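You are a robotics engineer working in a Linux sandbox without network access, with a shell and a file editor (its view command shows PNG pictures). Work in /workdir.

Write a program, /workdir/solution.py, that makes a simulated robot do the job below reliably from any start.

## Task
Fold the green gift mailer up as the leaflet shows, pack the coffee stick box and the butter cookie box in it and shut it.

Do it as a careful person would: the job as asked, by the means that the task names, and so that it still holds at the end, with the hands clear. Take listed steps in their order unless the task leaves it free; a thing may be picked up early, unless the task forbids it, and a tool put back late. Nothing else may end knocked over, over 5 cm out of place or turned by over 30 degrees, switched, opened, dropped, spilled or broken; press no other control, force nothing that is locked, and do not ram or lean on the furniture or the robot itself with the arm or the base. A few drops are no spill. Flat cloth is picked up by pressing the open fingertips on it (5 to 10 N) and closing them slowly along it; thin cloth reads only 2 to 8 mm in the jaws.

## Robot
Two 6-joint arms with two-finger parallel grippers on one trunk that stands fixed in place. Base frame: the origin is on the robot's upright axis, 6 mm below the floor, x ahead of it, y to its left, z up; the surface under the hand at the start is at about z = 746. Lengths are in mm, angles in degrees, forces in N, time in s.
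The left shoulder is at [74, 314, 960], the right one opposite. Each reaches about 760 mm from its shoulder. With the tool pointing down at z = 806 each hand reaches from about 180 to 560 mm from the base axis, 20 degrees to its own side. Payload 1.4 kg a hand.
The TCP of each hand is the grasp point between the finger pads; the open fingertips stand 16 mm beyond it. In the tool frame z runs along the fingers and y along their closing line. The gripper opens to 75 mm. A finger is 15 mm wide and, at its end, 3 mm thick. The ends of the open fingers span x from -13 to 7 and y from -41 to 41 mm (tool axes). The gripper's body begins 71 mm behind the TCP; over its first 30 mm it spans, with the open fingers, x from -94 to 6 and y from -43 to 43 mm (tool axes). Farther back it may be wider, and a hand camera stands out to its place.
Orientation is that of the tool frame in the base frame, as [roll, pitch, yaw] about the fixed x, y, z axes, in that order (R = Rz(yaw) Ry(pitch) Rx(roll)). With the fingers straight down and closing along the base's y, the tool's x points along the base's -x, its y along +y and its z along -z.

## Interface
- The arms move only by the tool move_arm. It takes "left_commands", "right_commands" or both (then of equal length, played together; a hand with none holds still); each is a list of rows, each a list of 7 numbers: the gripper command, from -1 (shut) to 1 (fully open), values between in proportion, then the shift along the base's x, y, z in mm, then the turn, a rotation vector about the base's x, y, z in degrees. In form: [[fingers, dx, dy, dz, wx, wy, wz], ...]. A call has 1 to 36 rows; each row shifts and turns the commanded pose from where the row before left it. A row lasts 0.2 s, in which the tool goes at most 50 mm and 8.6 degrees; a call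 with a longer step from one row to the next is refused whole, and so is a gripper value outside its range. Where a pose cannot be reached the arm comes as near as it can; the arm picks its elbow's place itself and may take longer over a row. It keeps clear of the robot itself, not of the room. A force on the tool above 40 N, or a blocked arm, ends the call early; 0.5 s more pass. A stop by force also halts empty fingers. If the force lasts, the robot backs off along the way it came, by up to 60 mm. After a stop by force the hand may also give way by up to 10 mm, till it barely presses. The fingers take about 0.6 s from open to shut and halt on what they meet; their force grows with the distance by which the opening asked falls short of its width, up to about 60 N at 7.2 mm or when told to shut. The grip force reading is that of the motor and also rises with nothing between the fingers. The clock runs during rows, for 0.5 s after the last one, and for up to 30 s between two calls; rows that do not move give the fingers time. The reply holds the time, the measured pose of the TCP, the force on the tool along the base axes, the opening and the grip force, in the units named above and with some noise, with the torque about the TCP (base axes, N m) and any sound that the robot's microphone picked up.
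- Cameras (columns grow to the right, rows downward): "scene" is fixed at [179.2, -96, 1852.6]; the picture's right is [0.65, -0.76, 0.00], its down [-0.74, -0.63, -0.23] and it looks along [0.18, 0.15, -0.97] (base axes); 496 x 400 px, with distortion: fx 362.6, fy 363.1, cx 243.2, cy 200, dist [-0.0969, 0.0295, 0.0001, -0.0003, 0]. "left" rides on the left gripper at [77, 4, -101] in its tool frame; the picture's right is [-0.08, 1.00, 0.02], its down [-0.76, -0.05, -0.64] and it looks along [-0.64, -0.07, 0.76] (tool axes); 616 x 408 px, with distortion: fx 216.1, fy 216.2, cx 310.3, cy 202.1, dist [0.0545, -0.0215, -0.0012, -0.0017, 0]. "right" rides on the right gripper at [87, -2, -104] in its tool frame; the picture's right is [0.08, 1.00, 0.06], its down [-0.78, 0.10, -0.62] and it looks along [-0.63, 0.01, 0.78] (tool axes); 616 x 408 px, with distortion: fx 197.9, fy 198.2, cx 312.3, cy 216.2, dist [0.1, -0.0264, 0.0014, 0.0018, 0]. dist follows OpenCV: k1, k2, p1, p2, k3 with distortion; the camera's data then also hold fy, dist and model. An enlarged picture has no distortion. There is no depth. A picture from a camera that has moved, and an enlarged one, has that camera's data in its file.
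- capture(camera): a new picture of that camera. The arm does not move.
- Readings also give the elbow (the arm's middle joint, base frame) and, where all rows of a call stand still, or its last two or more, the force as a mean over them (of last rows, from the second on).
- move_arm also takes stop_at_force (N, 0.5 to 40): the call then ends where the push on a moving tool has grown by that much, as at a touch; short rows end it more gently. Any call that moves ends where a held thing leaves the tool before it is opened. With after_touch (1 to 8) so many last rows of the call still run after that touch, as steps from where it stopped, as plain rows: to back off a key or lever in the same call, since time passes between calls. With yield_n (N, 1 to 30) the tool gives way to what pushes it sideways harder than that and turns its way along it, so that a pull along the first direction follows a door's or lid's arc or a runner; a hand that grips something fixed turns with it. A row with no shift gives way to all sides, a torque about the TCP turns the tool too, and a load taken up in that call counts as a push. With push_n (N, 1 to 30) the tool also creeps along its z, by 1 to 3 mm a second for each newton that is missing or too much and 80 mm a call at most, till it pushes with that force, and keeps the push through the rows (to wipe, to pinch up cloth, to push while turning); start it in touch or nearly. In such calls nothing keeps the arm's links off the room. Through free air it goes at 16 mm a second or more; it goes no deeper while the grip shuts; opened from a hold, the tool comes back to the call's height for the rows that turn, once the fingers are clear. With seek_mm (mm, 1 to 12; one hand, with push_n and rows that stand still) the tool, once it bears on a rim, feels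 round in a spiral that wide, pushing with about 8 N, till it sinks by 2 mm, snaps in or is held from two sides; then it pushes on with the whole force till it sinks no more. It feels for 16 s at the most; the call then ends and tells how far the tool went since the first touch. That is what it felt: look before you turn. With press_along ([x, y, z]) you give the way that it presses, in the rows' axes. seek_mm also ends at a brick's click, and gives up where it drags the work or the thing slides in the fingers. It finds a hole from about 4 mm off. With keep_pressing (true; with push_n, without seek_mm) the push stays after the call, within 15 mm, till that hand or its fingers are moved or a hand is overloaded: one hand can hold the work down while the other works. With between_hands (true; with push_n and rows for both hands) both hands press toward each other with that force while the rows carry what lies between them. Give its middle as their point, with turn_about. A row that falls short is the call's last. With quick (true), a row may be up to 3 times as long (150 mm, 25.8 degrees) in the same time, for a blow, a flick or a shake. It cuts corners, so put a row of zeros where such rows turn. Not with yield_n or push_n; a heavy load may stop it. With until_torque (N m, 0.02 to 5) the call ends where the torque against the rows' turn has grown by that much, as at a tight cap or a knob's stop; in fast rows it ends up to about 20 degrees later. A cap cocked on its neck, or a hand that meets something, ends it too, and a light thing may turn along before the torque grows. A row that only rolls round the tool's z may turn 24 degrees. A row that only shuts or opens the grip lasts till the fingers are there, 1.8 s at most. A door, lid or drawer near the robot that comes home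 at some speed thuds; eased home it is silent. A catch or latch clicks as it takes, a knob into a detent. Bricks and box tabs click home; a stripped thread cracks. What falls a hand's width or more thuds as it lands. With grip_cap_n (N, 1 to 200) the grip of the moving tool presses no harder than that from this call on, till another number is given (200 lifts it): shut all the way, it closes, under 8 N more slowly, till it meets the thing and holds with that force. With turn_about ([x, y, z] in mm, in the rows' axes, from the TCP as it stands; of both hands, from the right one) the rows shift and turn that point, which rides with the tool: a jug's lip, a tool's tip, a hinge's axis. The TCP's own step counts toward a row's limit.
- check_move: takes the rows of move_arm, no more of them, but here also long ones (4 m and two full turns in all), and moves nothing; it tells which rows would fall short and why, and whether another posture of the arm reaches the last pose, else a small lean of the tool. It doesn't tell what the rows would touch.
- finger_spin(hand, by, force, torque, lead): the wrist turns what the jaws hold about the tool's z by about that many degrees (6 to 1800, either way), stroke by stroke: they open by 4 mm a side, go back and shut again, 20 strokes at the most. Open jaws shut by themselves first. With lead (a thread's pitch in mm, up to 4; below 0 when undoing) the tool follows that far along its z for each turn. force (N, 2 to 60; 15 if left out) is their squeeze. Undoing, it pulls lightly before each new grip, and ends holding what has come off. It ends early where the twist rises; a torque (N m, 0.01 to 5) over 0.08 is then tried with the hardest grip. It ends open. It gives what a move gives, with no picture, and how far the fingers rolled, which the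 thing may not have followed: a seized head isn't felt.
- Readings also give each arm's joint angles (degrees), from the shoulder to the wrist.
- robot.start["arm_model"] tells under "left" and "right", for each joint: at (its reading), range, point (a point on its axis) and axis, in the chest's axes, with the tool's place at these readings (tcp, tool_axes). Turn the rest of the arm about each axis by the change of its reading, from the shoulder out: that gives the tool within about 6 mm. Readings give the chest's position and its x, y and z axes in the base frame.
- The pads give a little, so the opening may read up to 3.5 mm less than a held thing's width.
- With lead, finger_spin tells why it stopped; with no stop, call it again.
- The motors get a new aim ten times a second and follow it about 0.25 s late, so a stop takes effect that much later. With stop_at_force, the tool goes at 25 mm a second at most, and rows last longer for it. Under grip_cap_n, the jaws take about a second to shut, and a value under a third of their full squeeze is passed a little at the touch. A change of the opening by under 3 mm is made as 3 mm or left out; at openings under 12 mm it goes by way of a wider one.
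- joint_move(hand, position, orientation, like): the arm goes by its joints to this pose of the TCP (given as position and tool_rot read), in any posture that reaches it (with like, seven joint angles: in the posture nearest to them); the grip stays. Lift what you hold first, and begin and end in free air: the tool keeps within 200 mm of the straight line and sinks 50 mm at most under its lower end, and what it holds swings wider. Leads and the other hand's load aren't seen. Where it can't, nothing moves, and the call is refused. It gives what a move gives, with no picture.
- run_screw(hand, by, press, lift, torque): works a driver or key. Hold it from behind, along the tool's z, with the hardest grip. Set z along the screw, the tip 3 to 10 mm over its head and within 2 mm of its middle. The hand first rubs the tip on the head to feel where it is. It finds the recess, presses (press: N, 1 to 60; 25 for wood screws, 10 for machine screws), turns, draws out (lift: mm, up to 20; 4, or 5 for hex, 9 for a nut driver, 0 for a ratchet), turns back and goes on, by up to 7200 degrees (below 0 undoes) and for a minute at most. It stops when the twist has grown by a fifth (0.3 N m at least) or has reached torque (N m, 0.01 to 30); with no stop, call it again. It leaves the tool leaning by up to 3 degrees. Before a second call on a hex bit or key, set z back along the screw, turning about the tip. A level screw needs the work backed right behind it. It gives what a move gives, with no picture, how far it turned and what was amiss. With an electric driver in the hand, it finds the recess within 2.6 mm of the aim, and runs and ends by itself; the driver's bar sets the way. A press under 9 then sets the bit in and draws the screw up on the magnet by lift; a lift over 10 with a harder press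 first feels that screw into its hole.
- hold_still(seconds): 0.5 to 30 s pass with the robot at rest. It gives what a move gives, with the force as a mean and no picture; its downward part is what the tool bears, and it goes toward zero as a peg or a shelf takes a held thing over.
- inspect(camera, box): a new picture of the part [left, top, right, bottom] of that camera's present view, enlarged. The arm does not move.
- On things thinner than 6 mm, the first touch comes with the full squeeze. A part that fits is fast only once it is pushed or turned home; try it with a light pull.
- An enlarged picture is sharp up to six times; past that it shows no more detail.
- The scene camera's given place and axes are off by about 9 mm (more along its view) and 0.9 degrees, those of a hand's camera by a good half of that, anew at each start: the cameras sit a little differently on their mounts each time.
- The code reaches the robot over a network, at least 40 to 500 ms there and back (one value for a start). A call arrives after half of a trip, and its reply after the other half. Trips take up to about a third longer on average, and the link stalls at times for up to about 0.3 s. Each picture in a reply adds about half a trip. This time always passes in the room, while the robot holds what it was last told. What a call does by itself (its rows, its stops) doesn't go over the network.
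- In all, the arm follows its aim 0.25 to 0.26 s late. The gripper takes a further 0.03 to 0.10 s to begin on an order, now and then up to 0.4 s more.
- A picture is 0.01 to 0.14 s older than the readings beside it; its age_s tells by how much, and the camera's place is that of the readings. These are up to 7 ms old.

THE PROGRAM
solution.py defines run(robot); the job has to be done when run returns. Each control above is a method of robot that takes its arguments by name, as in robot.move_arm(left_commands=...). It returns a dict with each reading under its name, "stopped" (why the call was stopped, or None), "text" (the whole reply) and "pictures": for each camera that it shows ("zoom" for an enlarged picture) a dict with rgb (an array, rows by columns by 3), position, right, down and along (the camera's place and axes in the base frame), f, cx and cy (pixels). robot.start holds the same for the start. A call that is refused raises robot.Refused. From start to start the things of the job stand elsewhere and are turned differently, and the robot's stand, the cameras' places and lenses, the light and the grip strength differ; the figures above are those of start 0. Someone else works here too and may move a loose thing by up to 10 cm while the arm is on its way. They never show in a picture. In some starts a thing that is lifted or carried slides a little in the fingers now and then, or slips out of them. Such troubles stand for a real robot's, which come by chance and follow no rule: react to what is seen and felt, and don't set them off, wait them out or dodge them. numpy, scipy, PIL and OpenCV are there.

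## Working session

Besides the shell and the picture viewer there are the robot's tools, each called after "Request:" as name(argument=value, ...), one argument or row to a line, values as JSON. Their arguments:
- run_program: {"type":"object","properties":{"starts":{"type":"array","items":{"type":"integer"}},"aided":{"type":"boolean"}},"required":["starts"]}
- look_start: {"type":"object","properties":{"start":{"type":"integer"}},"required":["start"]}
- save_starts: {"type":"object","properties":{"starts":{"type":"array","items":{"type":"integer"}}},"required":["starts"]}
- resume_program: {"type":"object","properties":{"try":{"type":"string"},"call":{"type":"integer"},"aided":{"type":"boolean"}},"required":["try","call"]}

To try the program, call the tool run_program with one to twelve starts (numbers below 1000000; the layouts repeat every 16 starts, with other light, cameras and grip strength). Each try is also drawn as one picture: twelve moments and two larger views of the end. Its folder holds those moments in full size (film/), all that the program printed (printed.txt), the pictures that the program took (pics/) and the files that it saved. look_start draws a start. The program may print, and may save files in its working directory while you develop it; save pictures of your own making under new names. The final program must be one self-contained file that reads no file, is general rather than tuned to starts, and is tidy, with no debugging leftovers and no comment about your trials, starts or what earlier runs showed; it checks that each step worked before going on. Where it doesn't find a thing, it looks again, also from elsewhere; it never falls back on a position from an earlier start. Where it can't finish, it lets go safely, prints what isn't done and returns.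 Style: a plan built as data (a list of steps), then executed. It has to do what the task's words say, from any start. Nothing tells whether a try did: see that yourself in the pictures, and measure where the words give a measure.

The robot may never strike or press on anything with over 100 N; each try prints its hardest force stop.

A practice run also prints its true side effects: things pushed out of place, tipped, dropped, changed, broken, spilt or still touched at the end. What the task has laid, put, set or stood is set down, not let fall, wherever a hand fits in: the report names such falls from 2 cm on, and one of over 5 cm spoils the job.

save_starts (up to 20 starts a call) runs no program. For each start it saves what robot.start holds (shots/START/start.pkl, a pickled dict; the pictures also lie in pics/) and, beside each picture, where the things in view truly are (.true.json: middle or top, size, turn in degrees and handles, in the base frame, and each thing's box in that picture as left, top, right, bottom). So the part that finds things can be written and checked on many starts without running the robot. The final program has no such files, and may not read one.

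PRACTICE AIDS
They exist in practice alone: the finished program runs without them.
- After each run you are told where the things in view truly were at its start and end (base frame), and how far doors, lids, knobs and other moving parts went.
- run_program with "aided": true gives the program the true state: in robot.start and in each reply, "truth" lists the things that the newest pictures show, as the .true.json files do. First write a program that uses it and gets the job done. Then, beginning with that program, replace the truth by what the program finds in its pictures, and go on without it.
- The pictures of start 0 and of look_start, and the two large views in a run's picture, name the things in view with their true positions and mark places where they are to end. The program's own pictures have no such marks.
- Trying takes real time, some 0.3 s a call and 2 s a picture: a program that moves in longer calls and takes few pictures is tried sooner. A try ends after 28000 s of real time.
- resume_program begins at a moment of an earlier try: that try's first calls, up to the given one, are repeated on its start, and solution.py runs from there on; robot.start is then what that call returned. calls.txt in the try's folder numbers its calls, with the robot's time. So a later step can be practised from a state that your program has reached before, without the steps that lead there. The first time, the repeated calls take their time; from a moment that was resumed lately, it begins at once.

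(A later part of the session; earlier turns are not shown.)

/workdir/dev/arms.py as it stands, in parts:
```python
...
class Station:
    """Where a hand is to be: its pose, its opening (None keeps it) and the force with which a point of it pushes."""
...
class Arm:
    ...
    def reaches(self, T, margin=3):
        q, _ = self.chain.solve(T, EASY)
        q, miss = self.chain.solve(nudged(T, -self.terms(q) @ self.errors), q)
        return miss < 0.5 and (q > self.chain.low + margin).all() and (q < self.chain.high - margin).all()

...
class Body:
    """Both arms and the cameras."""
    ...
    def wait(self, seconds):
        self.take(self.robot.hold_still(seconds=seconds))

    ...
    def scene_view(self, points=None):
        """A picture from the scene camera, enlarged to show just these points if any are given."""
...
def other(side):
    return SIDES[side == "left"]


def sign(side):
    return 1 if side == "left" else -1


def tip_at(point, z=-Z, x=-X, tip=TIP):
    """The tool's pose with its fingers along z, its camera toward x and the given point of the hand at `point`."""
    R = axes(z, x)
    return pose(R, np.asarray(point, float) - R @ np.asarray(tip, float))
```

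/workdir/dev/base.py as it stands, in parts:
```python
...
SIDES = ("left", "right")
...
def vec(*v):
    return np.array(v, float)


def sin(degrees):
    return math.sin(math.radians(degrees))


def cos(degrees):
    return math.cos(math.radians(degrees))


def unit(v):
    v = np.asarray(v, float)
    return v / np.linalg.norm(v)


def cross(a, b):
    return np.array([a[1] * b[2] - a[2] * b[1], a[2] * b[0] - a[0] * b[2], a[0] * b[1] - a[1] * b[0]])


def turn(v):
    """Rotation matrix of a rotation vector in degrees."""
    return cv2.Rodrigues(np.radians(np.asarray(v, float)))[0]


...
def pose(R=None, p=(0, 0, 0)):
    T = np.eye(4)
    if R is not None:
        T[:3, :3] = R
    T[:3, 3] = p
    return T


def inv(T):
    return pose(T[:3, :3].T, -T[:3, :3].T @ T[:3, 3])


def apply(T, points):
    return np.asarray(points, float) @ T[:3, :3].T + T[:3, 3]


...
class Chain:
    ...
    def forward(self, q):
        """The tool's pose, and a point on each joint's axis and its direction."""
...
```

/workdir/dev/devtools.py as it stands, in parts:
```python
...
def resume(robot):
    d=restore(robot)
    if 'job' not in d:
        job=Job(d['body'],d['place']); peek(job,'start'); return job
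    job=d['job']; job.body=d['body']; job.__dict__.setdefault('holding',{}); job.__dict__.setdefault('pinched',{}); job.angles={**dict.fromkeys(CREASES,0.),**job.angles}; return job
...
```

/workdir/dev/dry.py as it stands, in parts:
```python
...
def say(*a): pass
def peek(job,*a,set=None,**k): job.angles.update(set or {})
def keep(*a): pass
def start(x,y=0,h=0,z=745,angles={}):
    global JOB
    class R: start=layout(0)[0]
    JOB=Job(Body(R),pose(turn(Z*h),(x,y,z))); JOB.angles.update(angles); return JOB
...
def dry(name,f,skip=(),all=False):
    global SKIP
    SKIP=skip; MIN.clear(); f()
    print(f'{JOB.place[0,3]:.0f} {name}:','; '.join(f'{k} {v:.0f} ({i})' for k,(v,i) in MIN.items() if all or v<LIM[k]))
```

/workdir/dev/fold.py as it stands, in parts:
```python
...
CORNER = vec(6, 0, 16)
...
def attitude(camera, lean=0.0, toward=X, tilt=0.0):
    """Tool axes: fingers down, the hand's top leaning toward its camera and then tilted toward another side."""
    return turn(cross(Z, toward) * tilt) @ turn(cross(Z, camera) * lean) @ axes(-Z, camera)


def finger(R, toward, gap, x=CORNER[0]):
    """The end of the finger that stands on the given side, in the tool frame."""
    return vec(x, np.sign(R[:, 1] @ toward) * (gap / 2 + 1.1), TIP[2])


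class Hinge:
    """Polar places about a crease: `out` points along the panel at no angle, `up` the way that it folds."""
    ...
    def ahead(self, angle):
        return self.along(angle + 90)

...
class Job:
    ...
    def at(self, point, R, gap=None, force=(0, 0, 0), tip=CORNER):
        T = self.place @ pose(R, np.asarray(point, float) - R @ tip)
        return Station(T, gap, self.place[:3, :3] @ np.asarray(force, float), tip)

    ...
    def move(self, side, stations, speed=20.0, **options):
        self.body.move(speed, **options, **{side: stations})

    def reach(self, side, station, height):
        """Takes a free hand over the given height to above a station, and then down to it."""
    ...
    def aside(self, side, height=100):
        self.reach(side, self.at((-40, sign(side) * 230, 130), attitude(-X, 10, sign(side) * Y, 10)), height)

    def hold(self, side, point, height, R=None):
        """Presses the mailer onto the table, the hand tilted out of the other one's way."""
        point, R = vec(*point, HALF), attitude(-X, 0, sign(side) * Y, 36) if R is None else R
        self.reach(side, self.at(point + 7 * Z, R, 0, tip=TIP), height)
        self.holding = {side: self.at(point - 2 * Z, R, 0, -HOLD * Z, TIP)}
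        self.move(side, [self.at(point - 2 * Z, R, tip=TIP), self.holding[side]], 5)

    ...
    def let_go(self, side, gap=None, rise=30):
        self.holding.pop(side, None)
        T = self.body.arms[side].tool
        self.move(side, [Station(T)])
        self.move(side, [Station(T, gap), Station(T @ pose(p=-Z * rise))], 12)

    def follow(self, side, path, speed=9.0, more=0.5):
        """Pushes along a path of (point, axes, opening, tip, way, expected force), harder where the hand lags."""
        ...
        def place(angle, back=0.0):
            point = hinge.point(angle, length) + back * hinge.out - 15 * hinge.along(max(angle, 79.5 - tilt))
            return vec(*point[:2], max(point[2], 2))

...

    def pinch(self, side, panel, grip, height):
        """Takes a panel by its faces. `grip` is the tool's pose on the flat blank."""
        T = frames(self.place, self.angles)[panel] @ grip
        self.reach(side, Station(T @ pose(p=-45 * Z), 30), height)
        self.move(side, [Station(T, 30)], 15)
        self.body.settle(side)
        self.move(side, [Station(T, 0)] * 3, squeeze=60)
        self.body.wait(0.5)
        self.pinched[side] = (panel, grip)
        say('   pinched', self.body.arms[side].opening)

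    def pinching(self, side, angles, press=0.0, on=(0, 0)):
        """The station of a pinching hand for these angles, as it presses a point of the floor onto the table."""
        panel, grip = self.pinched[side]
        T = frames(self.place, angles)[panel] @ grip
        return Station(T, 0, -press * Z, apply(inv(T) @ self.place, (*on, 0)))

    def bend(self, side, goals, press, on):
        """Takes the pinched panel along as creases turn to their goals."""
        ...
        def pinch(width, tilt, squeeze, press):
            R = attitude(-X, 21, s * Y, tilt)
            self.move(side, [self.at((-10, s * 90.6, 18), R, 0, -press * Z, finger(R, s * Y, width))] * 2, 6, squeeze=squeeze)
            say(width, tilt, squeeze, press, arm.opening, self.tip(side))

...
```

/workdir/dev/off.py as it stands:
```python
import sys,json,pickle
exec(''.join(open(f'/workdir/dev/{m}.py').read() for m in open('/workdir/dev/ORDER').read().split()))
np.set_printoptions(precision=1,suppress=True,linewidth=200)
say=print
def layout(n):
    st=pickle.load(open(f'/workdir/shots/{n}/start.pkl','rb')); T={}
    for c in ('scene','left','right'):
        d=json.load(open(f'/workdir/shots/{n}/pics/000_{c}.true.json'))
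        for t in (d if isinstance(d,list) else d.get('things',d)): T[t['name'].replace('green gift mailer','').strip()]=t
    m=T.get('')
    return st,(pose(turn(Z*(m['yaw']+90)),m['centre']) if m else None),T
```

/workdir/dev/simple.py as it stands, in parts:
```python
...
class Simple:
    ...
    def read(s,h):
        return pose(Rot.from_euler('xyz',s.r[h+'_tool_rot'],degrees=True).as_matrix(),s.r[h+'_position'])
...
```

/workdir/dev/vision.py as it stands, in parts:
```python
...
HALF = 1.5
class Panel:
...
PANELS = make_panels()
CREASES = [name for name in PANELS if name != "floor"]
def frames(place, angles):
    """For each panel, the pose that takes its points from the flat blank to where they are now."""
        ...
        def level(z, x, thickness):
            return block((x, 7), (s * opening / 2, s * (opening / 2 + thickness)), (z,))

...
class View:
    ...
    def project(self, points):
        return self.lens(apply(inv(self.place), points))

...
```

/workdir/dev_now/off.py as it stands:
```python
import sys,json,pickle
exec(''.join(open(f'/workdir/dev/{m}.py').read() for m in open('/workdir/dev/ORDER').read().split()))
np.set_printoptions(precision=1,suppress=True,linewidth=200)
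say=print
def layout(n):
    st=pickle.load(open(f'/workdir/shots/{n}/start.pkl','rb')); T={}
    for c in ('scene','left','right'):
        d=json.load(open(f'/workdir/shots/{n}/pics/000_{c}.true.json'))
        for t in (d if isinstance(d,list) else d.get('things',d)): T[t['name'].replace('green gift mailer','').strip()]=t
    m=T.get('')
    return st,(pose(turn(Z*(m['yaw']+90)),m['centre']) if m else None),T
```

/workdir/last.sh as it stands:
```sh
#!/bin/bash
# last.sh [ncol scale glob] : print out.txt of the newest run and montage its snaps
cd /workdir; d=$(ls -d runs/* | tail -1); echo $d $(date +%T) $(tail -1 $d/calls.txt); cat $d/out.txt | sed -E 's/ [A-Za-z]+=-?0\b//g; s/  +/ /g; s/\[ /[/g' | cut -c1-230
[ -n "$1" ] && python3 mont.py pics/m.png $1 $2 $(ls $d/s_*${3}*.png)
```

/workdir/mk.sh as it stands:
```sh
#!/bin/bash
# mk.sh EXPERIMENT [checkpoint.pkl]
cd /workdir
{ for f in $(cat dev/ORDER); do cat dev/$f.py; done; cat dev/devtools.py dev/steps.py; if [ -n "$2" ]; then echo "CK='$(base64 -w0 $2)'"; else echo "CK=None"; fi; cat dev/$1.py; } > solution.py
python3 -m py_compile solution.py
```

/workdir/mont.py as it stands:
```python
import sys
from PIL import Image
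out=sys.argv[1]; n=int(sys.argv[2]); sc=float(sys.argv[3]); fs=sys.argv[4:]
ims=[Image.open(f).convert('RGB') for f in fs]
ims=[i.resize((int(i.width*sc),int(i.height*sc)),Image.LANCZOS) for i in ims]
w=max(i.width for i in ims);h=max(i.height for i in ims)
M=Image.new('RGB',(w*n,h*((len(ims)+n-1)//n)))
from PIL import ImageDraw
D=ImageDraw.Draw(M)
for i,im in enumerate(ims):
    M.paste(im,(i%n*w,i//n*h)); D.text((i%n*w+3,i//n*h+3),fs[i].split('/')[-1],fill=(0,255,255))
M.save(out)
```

View /workdir/pics/m.png

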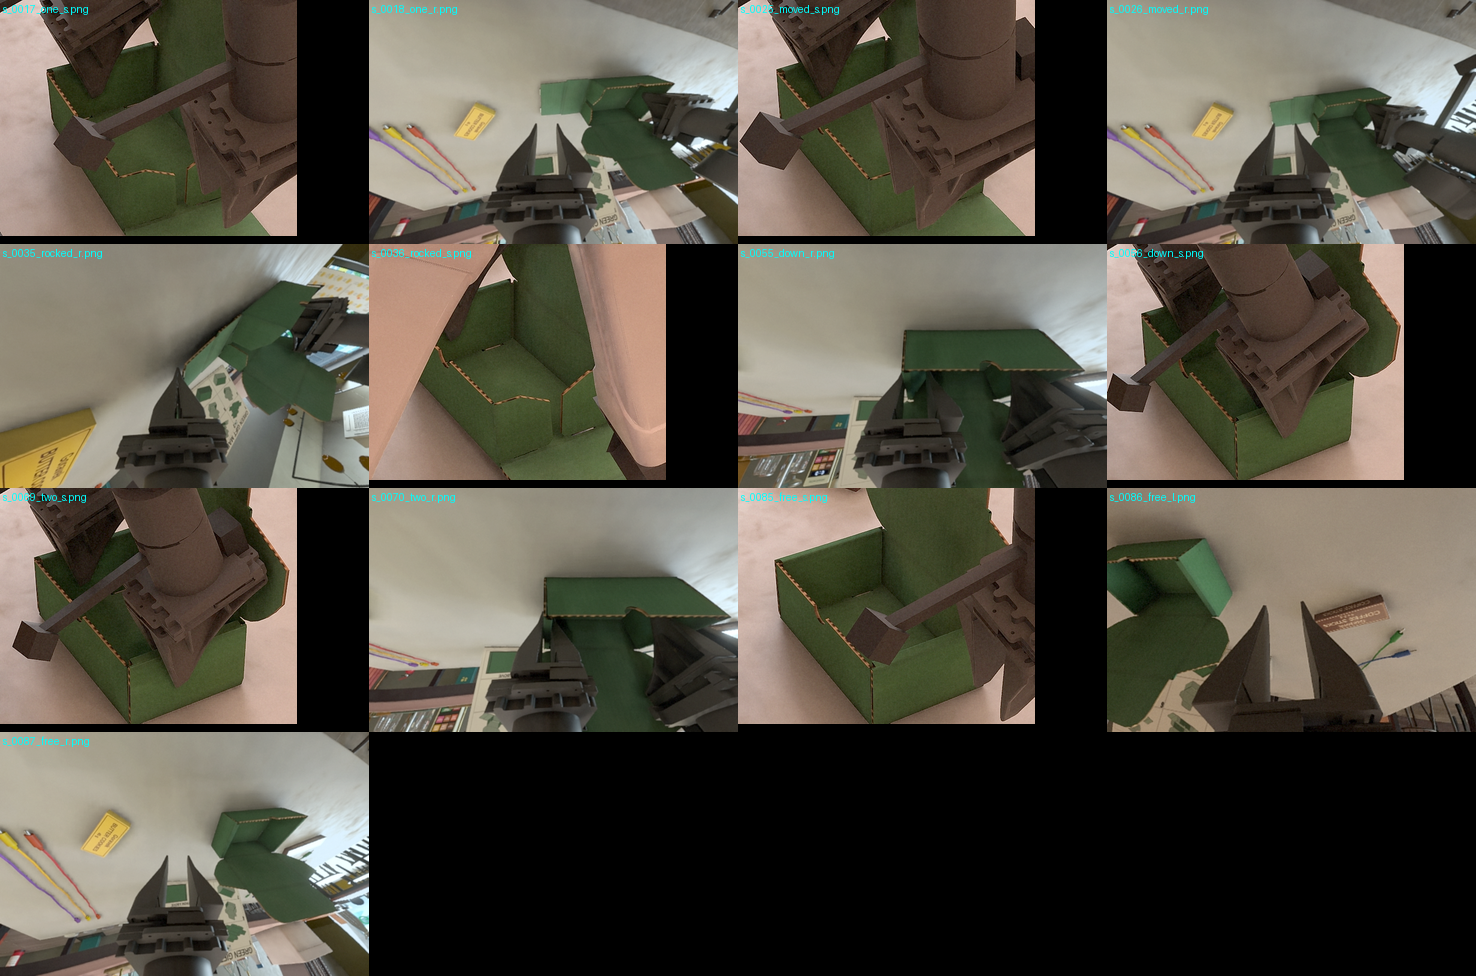

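```bash
cd /workdir
ls pics | head -50
```

```text
all.png
m.png
m2.png
```

```bash
cd /workdir && cat > /tmp/d3.py <<'E'
exec(open('/workdir/dev/dry.py').read())
j=start(380); a=j.body.arms['left']; print(a.chain.low,a.chain.high)
for x in (380,420):
  j=start(x)
  for name,p in (('tucktop',(62,20,205)),('wing0',(62,120,120)),('wing170',(50,45,120)),('entry',(-50,20,80))):
    for cn,cam,leans in (('out',Y,(15,30,45,60,75)),('in',-Y,(-30,-45,-60,-75))):
        out=[]
        for l in leans:
            ok=[t for t in range(-60,61,10) if a.reaches(j.at(p,attitude(cam,l,-X,t)).T,5)]
            out.append(f'{l}:{ok[0]}..{ok[-1]}' if ok else f'{l}:-')
        print(x,name,cn,' '.join(out))
E
python3 /tmp/d3.py
```

```text
[-147.  -87.    3.  -87.    3. -117.] [172. 117. 174.  87. 177. 117.]
380 tucktop out 15:10..60 30:0..60 45:-10..60 60:-30..60 75:-50..60
380 tucktop in -30:40..60 -45:20..60 -60:30..60 -75:50..60
380 wing0 out 15:-10..60 30:-10..60 45:-20..60 60:-30..60 75:-30..60
380 wing0 in -30:-20..60 -45:-30..60 -60:-30..60 -75:-40..60
380 wing170 out 15:-10..60 30:-20..60 45:-30..60 60:-40..60 75:-50..60
380 wing170 in -30:-20..60 -45:-40..60 -60:-50..60 -75:40..60
380 entry out 15:-30..60 30:-40..60 45:-50..50 60:-60..40 75:-60..30
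380 entry in -30:-50..-50 -45:-60..50 -60:- -75:-
420 tucktop out 15:10..60 30:0..60 45:-10..60 60:-20..60 75:-50..60
420 tucktop in -30:-10..60 -45:-20..60 -60:20..60 -75:50..60
420 wing0 out 15:0..60 30:-10..60 45:-10..60 60:-20..60 75:-20..60
420 wing0 in -30:-10..60 -45:-20..60 -60:-30..60 -75:-30..60
420 wing170 out 15:0..60 30:-10..60 45:-20..60 60:-30..60 75:-50..60
420 wing170 in -30:-20..60 -45:-30..60 -60:-30..60 -75:40..60
420 entry out 15:-20..60 30:-30..60 45:-40..60 60:-60..50 75:-60..40
420 entry in -30:-40..60 -45:-50..50 -60:40..50 -75:50..50
```

```bash
cd /workdir && python3 - <<'E'
import json
for t in json.load(open('shots/15/pics/000_scene.true.json')) if 0 else []: pass
import glob
f=glob.glob('shots/15/pics/*scene*.true.json')[0]; d=json.load(open(f)); d=d if isinstance(d,list) else list(d.values())[0]
for t in d:
    if 'box' in t['name']: print(t)
E
cat >> dev/fold.py <<'E'

    def hinge(self, name, x=0.0, y=0.0):
        """The crease of a panel as it now lies, at the place along it that the flat blank has at x or y."""
        panel = PANELS[name]
        T = frames(np.eye(4), self.angles)[panel.parent]
        return Hinge(apply(T, panel.pivot + (x, y, 0)), T[:3, :3] @ cross(Z, panel.axis), T[:3, 2])

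    def hold_lid(self, side):
        s = sign(side)
        self.pinch(side, "lid", tip_at((165, s * 58, 0), (-1, -s, 0), X), 130)
        self.bend(side, {}, 5, (54, s * 50))

    def fold_wing(self, side):
        """Swings a wing of the upright lid round with one finger, and ends pinching it flat onto the lid."""
        s, wing = sign(side), self.hinge(f"{side} wing", x=170)
        R = attitude(-s * Y, -45)

        def step(angle):
            gap = float(np.interp(angle, (120, 150), (50, 28)))
            return wing.point(angle, 37, 2.5), R, gap, finger(R, -X, gap), wing.ahead(angle), min(angle / 80, 1.5)

        rest = self.angles[f"{side} wing"]
        point, _, gap, tip = step(rest - 20)[:4]
        self.reach(side, self.at(point + 45 * s * Y, R, gap, tip=tip), 110)
        self.move(side, [self.at(point, R, tip=tip)])
        self.follow(side, [step(angle) for angle in np.linspace(rest, 150, 9)], 12)
        peek(self, 'swung', (side, 'scene'), update=False)
        for _ in range(3):
            self.move(side, [self.at(wing.point(180, 37, 2.6), R, 0, tip=finger(R, X, 6))] * 2, 8, squeeze=60)
            say('wing', self.body.arms[side].opening)
            if self.body.arms[side].opening < 8:
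                break
        self.pinched[side] = ("lid", inv(frames(self.place, self.angles)["lid"]) @ self.body.arms[side].aim)
        self.bend(side, {}, 5, (54, s * 40))

    def free_wing(self, side):
        T = self.pinching(side, self.angles).T
        self.move(side, [Station(T), Station(pose(p=self.place[:3, :3] @ (-15, 0, 0)) @ T, 60),
                         Station(pose(p=self.place[:3, :3] @ (-15, sign(side) * 90, 0)) @ T)], 12)

    def fold_tuck(self, side):
        s, tuck = sign(side), self.hinge("tuck", y=sign(side) * 10)
        R = attitude(s * Y, 45)
        tip = finger(R, -X, 0)
        rest = self.angles["tuck"]
        self.reach(side, self.at(tuck.point(rest - 22, 38), R, 0, tip=tip), 240)
        self.follow(side, [(tuck.point(a, 38, 2.5), R, 0, tip, tuck.ahead(a), min(a / 40, 2.2)) for a in np.linspace(rest, 105, 8)], 12)
        peek(self, 'tuck', (side, 'scene'), update=False)
        self.move(side, [self.at(tuck.point(a, 38), R, tip=tip) for a in (100, 75, 50, 25)], 12)

    def shut_lid(self, side):
        """One finger draws the lid down by its tuck flap and steers that in; the other finger then presses the lid home."""
        s, gap = sign(side), 56

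        def spot(panel, x, lid, tuck):
            return apply(frames(np.eye(4), {**self.angles, "lid": lid, "tuck": tuck})[panel], (x, s * 15, -2.5))

        def draw(lid, tuck, tilt, force):
            R = attitude(s * Y, 35, -X, tilt)
            return spot("tuck", 221.4 + 30, lid, tuck), R, gap, finger(R, -X, gap), vec(sin(lid), 0, -cos(lid)), force

        def press(lid, tilt, width):
            R = attitude(s * Y, 35, -X, tilt)
            return spot("lid", 221.4 - 50, lid, 0), R, width, finger(R, X, width), vec(-cos(lid), 0, -sin(lid)), 3

        lid, tuck = self.angles["lid"], self.angles["tuck"]
        point, R, _, tip = draw(lid, tuck - 25, 5, 0)[:4]
        self.reach(side, self.at(point, R, gap, tip=tip), 230)
        self.follow(side, [draw(*row) for row in ((lid, tuck, 5, 0), (lid + 2, 80, 5, 1.5), (10, 90, 5, 2), (20, 95, 5, 2), (30, 100, 5, 2.2),
                                                  (40, 105, 5, 2.5), (48, 110, 5, 2.8), (54, 113, 8, 3))], 12)
        peek(self, 'entry', (side, other(side), 'scene'), update=False)
        self.follow(side, [draw(*row) for row in ((58, 113, 12, 3), (62, 113, 16, 3), (66, 112, 20, 3), (69, 110, 22, 3))], 12)
        peek(self, 'in', (side, other(side), 'scene'), update=False)
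        self.follow(side, [press(*row) for row in ((70, 8, 56), (74, 0, 62), (80, -5, 70), (86, -8, 74), (91, -8, 74))], 12)
        peek(self, 'down', (side, other(side), 'scene'), update=False)

    def pack(self, side, box, size, level):
        """Lays a box into the middle of the tray, with its underside at the given level."""
        arm, s = self.body.arms[side], sign(side)
        options = [(box @ grip, self.place @ pose(turn(Z * yaw), (4, 0, level + size[2] / 2)) @ grip)
                   for lean in (10, 20, 0, 30, 40) for way in (1, -1) for yaw in (90, -90)
                   for R in [attitude(way * X, lean)] for grip in [pose(R, (4 - size[2] / 2) * Z - R @ CORNER)]]
        take, put = next((a, b) for a, b in options if all(arm.reaches(pose(p=Z * z) @ T, 6) for T in (a, b) for z in (0, 80)))
        gap = size[1] + 22
        self.reach(side, Station(take, gap), 80)
        self.move(side, [Station(take, 0)] * 3, squeeze=12)
        self.body.wait(0.5)
        say('box', arm.opening, size)
        self.reach(side, Station(pose(p=6 * Z) @ put), 85)
        self.move(side, [Station(put, None, -2 * Z)], 4)
        peek(self, 'put', (side, 'scene'), update=False)
        self.move(side, [Station(put, size[1] + 14), Station(put), Station(pose(p=Z * (85 - level)) @ put)])
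E
cat > dev/e8.py <<'E'
def main(robot):
    job=resume(robot); job.body.scene_view(); T=DEV['truth']; level=HALF
    for side,n in zip(SIDES,('coffee stick box','butter cookie box')):
        t=T[n]; job.pack(side,job.corr@pose(turn(Z*t['yaw']),t['centre']),t['size'],level); level+=t['size'][2]; job.aside(side)
    peek(job,'packed',('scene','left')); keep(job,'packed'); s_wings(job); keep(job,'wings')
E
cat >> dev/steps.py <<'E'
def s_wings(job):
    job.hold_lid('right'); job.fold_wing('left'); job.let_go('right',30,90); job.fold_wing('right'); job.free_wing('left')
    peek(job,'wings',('scene','left'),set={'left wing':92})
    job.fold_tuck('left'); job.aside('left',230); job.free_wing('right'); job.aside('right'); peek(job,'flaps',('scene','left','right'),set={'right wing':92,'tuck':55})
def s_shut(job):
    job.hold('right',(-10,-85,65.3),90); job.shut_lid('left')
E
sed -i 's/point, R = vec(\*point, HALF), attitude/point, R = vec(*point, HALF)[:3], attitude/' dev/fold.py
cat > /tmp/d2.py <<'E'
exec(open('/workdir/dev/dry.py').read()); exec(open('/workdir/dev/steps.py').read())
for x in (380,420):
    j=start(x,0,0,750,{n:90 for n in CREASES if not any(w in n for w in('lid','tuck','wing'))})
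    j.aside('left'); j.aside('right')
    dry('pack',lambda:(j.pack('left',pose(turn(Z*-63),(484,309,758)),(125,46,19),1.5),j.aside('left')),[],1)
    dry('wings',lambda:s_wings(j),['lid'],1)
    dry('shut',lambda:s_shut(j),['lid'],1)
E
python3 /tmp/d2.py;  ./mk.sh e8 runs/040_start15/ck_tray.pkl
```

```text
380 pack: joint 28 (l:reach/aside j3); elbow 72 (l:reach/aside); base 99 (l:reach/pack); table 33 (l:pack fing); card 0 (l:reach/pack fing-lid); hands 100 (l:reach/aside); cmd 100 (l:reach/aside)
380 wings: joint 6 (l:free_wing/s_wings j5); elbow 65 (l:reach/fold_tuck); base 104 (r:reach/aside); table 95 (r:pinch/hold_lid fing); card 43 (r:free_wing/s_wings fing-right top); own 0 (r:reach/pinch fing-right wing); hands 44 (l:push/follow); cmd 49 (l:reach/aside)
380 shut: joint 19 (l:reach/shut_lid j3); elbow 65 (l:reach/shut_lid); base 76 (r:push/follow); table 83 (r:hold/s_shut fing); card 0 (r:hold/s_shut fing-right outer); own 11 (r:reach/hold fing-right wing); hands 76 (l:push/follow); cmd 115 (l:push/follow)
420 pack: joint 22 (l:reach/aside j3); elbow 58 (l:reach/aside); base 104 (l:reach/aside); table 33 (l:pack fing); card 0 (l:reach/pack rail-tuck); hands 100 (l:reach/aside); cmd 100 (l:reach/aside)
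420 wings: joint 8 (l:free_wing/s_wings j5); elbow 45 (l:reach/fold_tuck); base 103 (r:reach/aside); table 95 (r:pinch/hold_lid fing); card 43 (r:free_wing/s_wings fing-right top); own 0 (r:reach/pinch fing-right wing); hands 44 (l:push/follow); cmd 49 (l:reach/aside)
420 shut: joint 17 (l:reach/shut_lid j3); elbow 45 (l:reach/shut_lid); base 112 (r:reach/hold); table 83 (r:hold/s_shut fing); card 0 (r:hold/s_shut fing-right outer); own 11 (r:reach/hold fing-right wing); hands 76 (l:push/follow); cmd 117 (l:push/follow)Traceback (most recent call last):
  File "<stdin>", line 5, in <module>
TypeError: 'float' object is not iterable
```

```bash
cd /workdir && python3 - <<'E'
s=open('dev/fold.py').read()
s=s.replace("def pinch(self, side, panel, grip, height):","def pinch(self, side, panel, grip, height, approach=45):").replace("pose(p=-45 * Z), 30)","pose(p=-approach * Z), 30)")
s=s.replace("(-1, -s, 0), X), 130)","(-1, -s, 0), X), 130, 95)")
s=s.replace("""        self.reach(side, Station(pose(p=6 * Z) @ put), 85)""","""        self.reach(side, Station(pose(p=self.place[:3, :3] @ (-15, s * 200, 80 - level)) @ put), 60)
        self.move(side, [Station(pose(p=self.place[:3, :3] @ (-15, 0, 80 - level)) @ put)], 30)
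        self.reach(side, Station(pose(p=6 * Z) @ put), 85)""").replace("(4, 0, level + size[2] / 2)","(0, 0, level + size[2] / 2)")
open('dev/fold.py','w').write(s)
import pickle
L=pickle.load(open('runs/040_start15/log.pkl','rb'))
print([t for n,t in L[-1]['truth'].items() if 'box' in n])
E
python3 /tmp/d2.py | cut -c1-330;  ./mk.sh e8 runs/040_start15/ck_tray.pkl
```

```text
[{'name': 'coffee stick box', 'centre': [484.0, 309.0, 758.0], 'size': [125.0, 46.0, 19.0], 'yaw': -63.0, 'tilt': 0, 'foot_top_z': [749.0, 768.0]}, {'name': 'butter cookie box', 'centre': [377.0, -385.0, 758.0], 'size': [115.0, 44.0, 19.0], 'yaw': -45.0, 'tilt': 0, 'foot_top_z': [749.0, 768.0]}]
380 pack: joint 29 (l:reach/aside j3); elbow 73 (l:reach/aside); base 99 (l:reach/pack); table 33 (l:pack fing); card 0 (l:pack fing-lid); hands 100 (l:reach/aside); cmd 100 (l:reach/aside)
380 wings: joint 6 (l:free_wing/s_wings j5); elbow 65 (l:reach/fold_tuck); base 104 (r:reach/aside); table 95 (r:pinch/hold_lid fing); card 43 (r:free_wing/s_wings fing-right top); own 0 (r:reach/aside fing-right wing); hands 44 (l:push/follow); cmd 49 (l:reach/aside)
380 shut: joint 19 (l:reach/shut_lid j3); elbow 65 (l:reach/shut_lid); base 76 (r:push/follow); table 83 (r:hold/s_shut fing); card 0 (r:hold/s_shut fing-right outer); own 11 (r:reach/hold fing-right wing); hands 76 (l:push/follow); cmd 115 (l:push/follow)
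420 pack: joint 22 (l:reach/aside j3); elbow 59 (l:reach/aside); base 104 (l:reach/aside); table 33 (l:pack fing); card 0 (l:pack fing-lid); hands 100 (l:reach/aside); cmd 100 (l:reach/aside)
420 wings: joint 8 (l:free_wing/s_wings j5); elbow 45 (l:reach/fold_tuck); base 103 (r:reach/aside); table 95 (r:pinch/hold_lid fing); card 43 (r:free_wing/s_wings fing-right top); own 0 (r:reach/aside fing-right wing); hands 44 (l:push/follow); cmd 49 (l:reach/aside)
420 shut: joint 17 (l:reach/shut_lid j3); elbow 45 (l:reach/shut_lid); base 112 (r:reach/hold); table 83 (r:hold/s_shut fing); card 0 (r:hold/s_shut fing-right outer); own 11 (r:reach/hold fing-right wing); hands 76 (l:push/follow); cmd 117 (l:push/follow)
```

Request:
resume_program(
  try="040_start15",
  call=733,
  aided=true,
)

```text
start 15: the program ran to its end; ended at 881 s after 63 calls; force stops 1, the hardest at 48 N; side effects: none; picture: runs/041_start15/film.png
truly, at the start (base frame, mm): green gift mailer middle [372.0, 36.0, 750.0], turned -97.0 degrees; coffee stick box middle [484.0, 309.0, 758.0], turned -63.0 degrees; green gift mailer inside top [376.0, 35.0, 752.0], turned -97.0 degrees; butter cookie box middle [377.0, -385.0, 758.0], turned -45.0 degrees; green gift mailer right wall top middle [353.0, -118.0, 750.0], turned to 0.0 degrees (shut 90.0, open 0.0); green gift mailer right outer wall middle [357.0, -83.0, 750.0], turned to -0.0 degrees (shut 90.0, open 0.0); green gift mailer right front ear middle [275.0, -62.0, 750.0], turned to -0.0 degrees (shut 90.0, open 0.0); green gift mailer right inner wall middle [349.0, -152.0, 750.0], turned to 0.0 degrees (shut 90.0, open 0.0); green gift mailer right back ear middle [442.0, -83.0, 750.0], turned to 0.0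 degrees (shut 90.0, open 0.0); green gift mailer front wall middle [287.0, 46.0, 750.0], turned to 0.0 degrees (shut 90.0, open 0.0); green gift mailer back wall middle [457.0, 25.0, 750.0], turned to -0.0 degrees (shut 90.0, open 0.0); green gift mailer right lid wing middle [528.0, -84.0, 750.0], turned to 0.0 degrees (shut 90.0, open 0.0); green gift mailer left front ear middle [302.0, 154.0, 750.0], turned to -0.0 degrees (shut 90.0, open 0.0); green gift mailer lid middle [540.0, 15.0, 750.0], turned to -0.0 degrees (shut 90.0, open 0.0); green gift mailer left outer wall middle [386.0, 155.0, 750.0], turned to -0.0 degrees (shut 90.0, open 0.0); green gift mailer left inner wall middle [395.0, 223.0, 750.0], turned to 0.0 degrees (shut 90.0, open 0.0)
truly, at the end (base frame, mm): green gift mailer middle [416.0, -15.0, 750.0], turned -67.0 degrees; coffee stick box middle [415.0, -17.0, 761.0], turned -68.0 degrees; green gift mailer inside top [420.0, -14.0, 752.0], turned -67.0 degrees; butter cookie box middle [391.0, -6.0, 780.0], turned 107.0 degrees; green gift mailer right outer wall middle [450.0, -97.0, 782.0], turned to 89.6 degrees (shut 90.0, open 0.0); green gift mailer right back ear middle [477.0, -82.0, 781.0], turned to 89.5 degrees (shut 90.0, open 0.0); green gift mailer right inner wall middle [447.0, -90.0, 783.0], turned to 97.8 degrees (shut 90.0, open 0.0); green gift mailer right wall top middle [449.0, -94.0, 814.0], turned to 81.4 degrees (shut 90.0, open 0.0); green gift mailer right front ear middle [421.0, -105.0, 780.0], turned to 89.5 degrees (shut 90.0, open 0.0); green gift mailer right lid wing middle [507.0, -85.0, 866.0], turned to -1.2 degrees (shut 90.0, open 0.0); green gift mailer back wall middle [466.0, 6.0, 782.0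], turned to 89.4 degrees (shut 90.0, open 0.0); green gift mailer left lid wing middle [430.0, 99.0, 866.0], turned to -1.2 degrees (shut 90.0, open 0.0); green gift mailer front wall middle [366.0, -36.0, 781.0], turned to 90.5 degrees (shut 90.0, open 0.0); green gift mailer lid middle [468.0, 7.0, 866.0], turned to -1.4 degrees (shut 90.0, open 0.0); green gift mailer left wall top middle [383.0, 63.0, 814.0], turned to 81.1 degrees (shut 90.0, open 0.0); green gift mailer left outer wall middle [382.0, 66.0, 782.0], turned to 89.6 degrees (shut 90.0, open 0.0)
truly, parts that move: green gift mailer right wall top turns from 90 (shut) to 0 (open) degrees: 0 at the start, 0 to 99.1 on the way, 81.4 at the end; green gift mailer right outer wall turns from 90 (shut) to 0 (open) degrees: -0 at the start, -0.9 to 90.4 on the way, 89.6 at the end; green gift mailer right front ear turns from 90 (shut) to 0 (open) degrees: -0 at the start, -0 to 90.2 on the way, 89.5 at the end; green gift mailer right inner wall turns from 90 (shut) to 0 (open) degrees: 0 at the start, 0 to 108.3 on the way, 97.8 at the end; green gift mailer right back ear turns from 90 (shut) to 0 (open) degrees: 0 at the start, 0 to 91.3 on the way, 89.5 at the end; green gift mailer front wall turns from 90 (shut) to 0 (open) degrees: 0 at the start, 0 to 91.2 on the way, 90.5 at the end; green gift mailer back wall turns from 90 (shut) to 0 (open) degrees: -0 at the start, -0 to 89.4 on the way, 89.4 at the end; green gift mailer right lid wing turns from 90 (shut) to 0 (open) degrees: 0 at the start, -1.3 to 0 on the way, -1.2 at the end
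```

```bash
cd /workdir && sed -i 's/s\/ \[A-Za-z\]+=-?0\\b\/\/g;/s\/ [A-Za-z]+=-?0\\b\/\/g; s\/ (front|back|[LR](fe|be|outer))=(88|89|90)\\b\/\/g; s\/ [LR](top=81|inner=9[89])\/\/g;/' last.sh; ./last.sh 4 0.6 | grep -v '^ '
```

```text
runs/041_start15 16:37:55 796 881.3 s move_arm
[8] box 45.2 [125.0, 46.0, 19.0]
[15] NOTE None {'the left forearm leant on something, up to 5 N': ''}
[19] SNAP put [383.0, -11.0, 751.0] -88.0 1 lid=-8 tuck=-1 Rwing=-1
[36] box 42.6 [115.0, 44.0, 19.0]
[50] SNAP put [416.0, -15.0, 750.0] -67.0 0 front=91 lid=-1 tuck=-1 Lwing=-1
[61] SNAP packed [416.0, -15.0, 750.0] -67.0 0 lid=-1 tuck=-1 Lwing=-1 Rwing=-1
[61] CHECKPOINT packed call 61 time 865.0 real 269
[63] NOTE stopped in row 36 (right hand): the force on the tool passed its limit at 48 N (the readings are from after the stop); the commanded pose is now the measured one {'stops so far': '1, the hardest at 48 N', 'stopped in row
[63] Traceback (most recent call last):
<run_path>.Trouble: a move ended early: stopped in row 36 (right hand): the force on the tool passed its limit at 48 N (the readings are from after the stop); the commanded pose is now the measured one

[63] END real 282
```

```bash
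cd /workdir && python3 mont.py pics/m.png 3 0.9 runs/041_start15/s_001[89]* runs/041_start15/s_0049* runs/041_start15/s_0050* $(ls runs/041_start15/film/* | sed -n '4p;7p;8p;9p;12p')
```

```text
(no output)
```

View /workdir/pics/m.png

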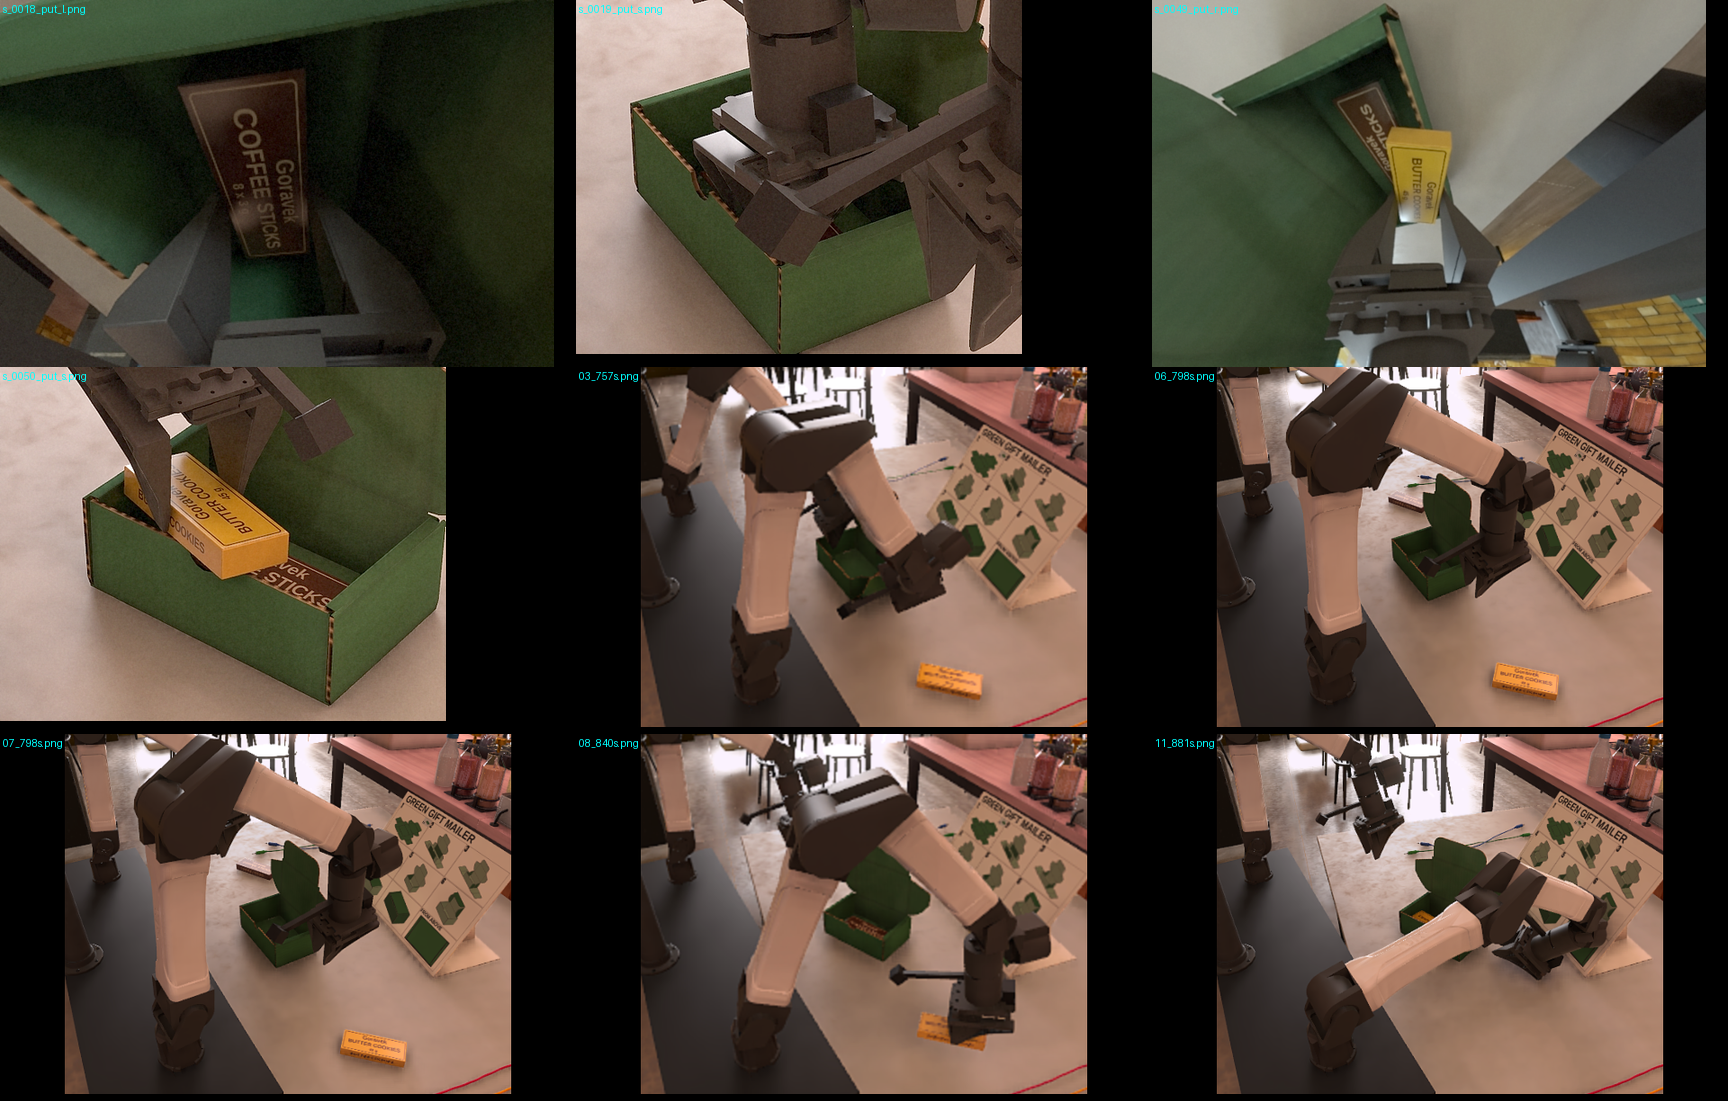

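```bash
cd /workdir && cat dev/off.py dev/ov.py; cat > /tmp/d4.py <<'E'
exec(open('/workdir/dev/off.py').read())
ims=[]
for n in (15,3,6,9):
    st=layout(n)[0]
    class R: start=st
    b=Body(R); v=b.scene; im=cv2.resize((255*(v.rgb/255)**.6).astype('uint8'),None,fx=3,fy=3,interpolation=cv2.INTER_CUBIC)
    for a in b.arms.values():
        T,P,D=a.chain.forward(a.q)
        if n==15: print(apply(inv(T),P[3:]),D[3:]@T[:3,:3],D[4])
        d=D[4]*np.sign(D[4][0]); u=unit(cross(d,Z)); w=cross(d,u)
        for L in (30,75):
            c=P[4]-d*((P[4]-P[3])@d)+d*L
            px=(v.project(np.array([c+30*(cos(t)*u+sin(t)*w) for t in range(0,360,15)]))+.5)*3
            cv2.polylines(im,[px.astype(np.int32)],True,(255,255,0),1)
        c=((v.project(P[4])+.5)*3).astype(int); im2=cv2.copyMakeBorder(im,900,900,900,900,0); ims.append(im2[c[1]+700:c[1]+1100,c[0]+700:c[0]+1100])
ims=[i for i in ims if i.shape==(400,400,3)]
cv2.imwrite('pics/m.png',np.vstack([np.hstack(ims[:4]),np.hstack(ims[-4:])])[...,::-1])
E
python3 /tmp/d4.py
```

```text
import sys,json,pickle
exec(''.join(open(f'/workdir/dev/{m}.py').read() for m in open('/workdir/dev/ORDER').read().split()))
np.set_printoptions(precision=1,suppress=True,linewidth=200)
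say=print
def layout(n):
    st=pickle.load(open(f'/workdir/shots/{n}/start.pkl','rb')); T={}
    for c in ('scene','left','right'):
        d=json.load(open(f'/workdir/shots/{n}/pics/000_{c}.true.json'))
        for t in (d if isinstance(d,list) else d.get('things',d)): T[t['name'].replace('green gift mailer','').strip()]=t
    m=T.get('')
    return st,(pose(turn(Z*(m['yaw']+90)),m['centre']) if m else None),T
# overlay the model on logged pictures: ov.py RUN tag-index...
exec(open('/workdir/dev/off.py').read())
import glob
L=pickle.load(open(glob.glob(f'/workdir/runs/{sys.argv[1]}*/log.pkl')[0],'rb')); ims=[]
for e in L:
    if str(e['n']) not in sys.argv[2:]: continue
    for c,pic,place,_ in e['views']:
        v=View(pic); v.place=place; im=(255*(v.rgb/255)**0.7).astype('uint8'); F=frames(e['place'],e['angles'])
        for n,p in PANELS.items():
            for u in v.project(apply(F[n],p.points)):
                if v.inside(u): im[int(u[1]+.5),int(u[0]+.5)]=(255,0,0)
        ims.append(cv2.resize(im,(616,int(616*im.shape[0]/im.shape[1])))[:408])
ims+=[ims[0]*0]*(len(ims)%2)
cv2.imwrite('/workdir/pics/m.png',np.vstack([np.hstack(ims[i:i+2]) for i in range(0,len(ims),2)])[...,::-1])
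[[ -43.6    0.7 -240.4]
 [ -76.6   22.3 -166.3]
 [ -44.    -0.  -131.1]] [[ 0.6  0.8  0. ]
 [-0.8  0.6  0. ]
 [-0.  -0.  -1. ]] [ 0.8  0.6 -0. ]
[[ -43.8    0.3 -240.3]
 [ -77.2   21.4 -166.3]
 [ -44.    -0.1 -131. ]] [[ 0.5  0.8  0. ]
 [ 0.8 -0.5  0. ]
 [ 0.   0.   1. ]] [-0.8 -0.5  0. ]
```

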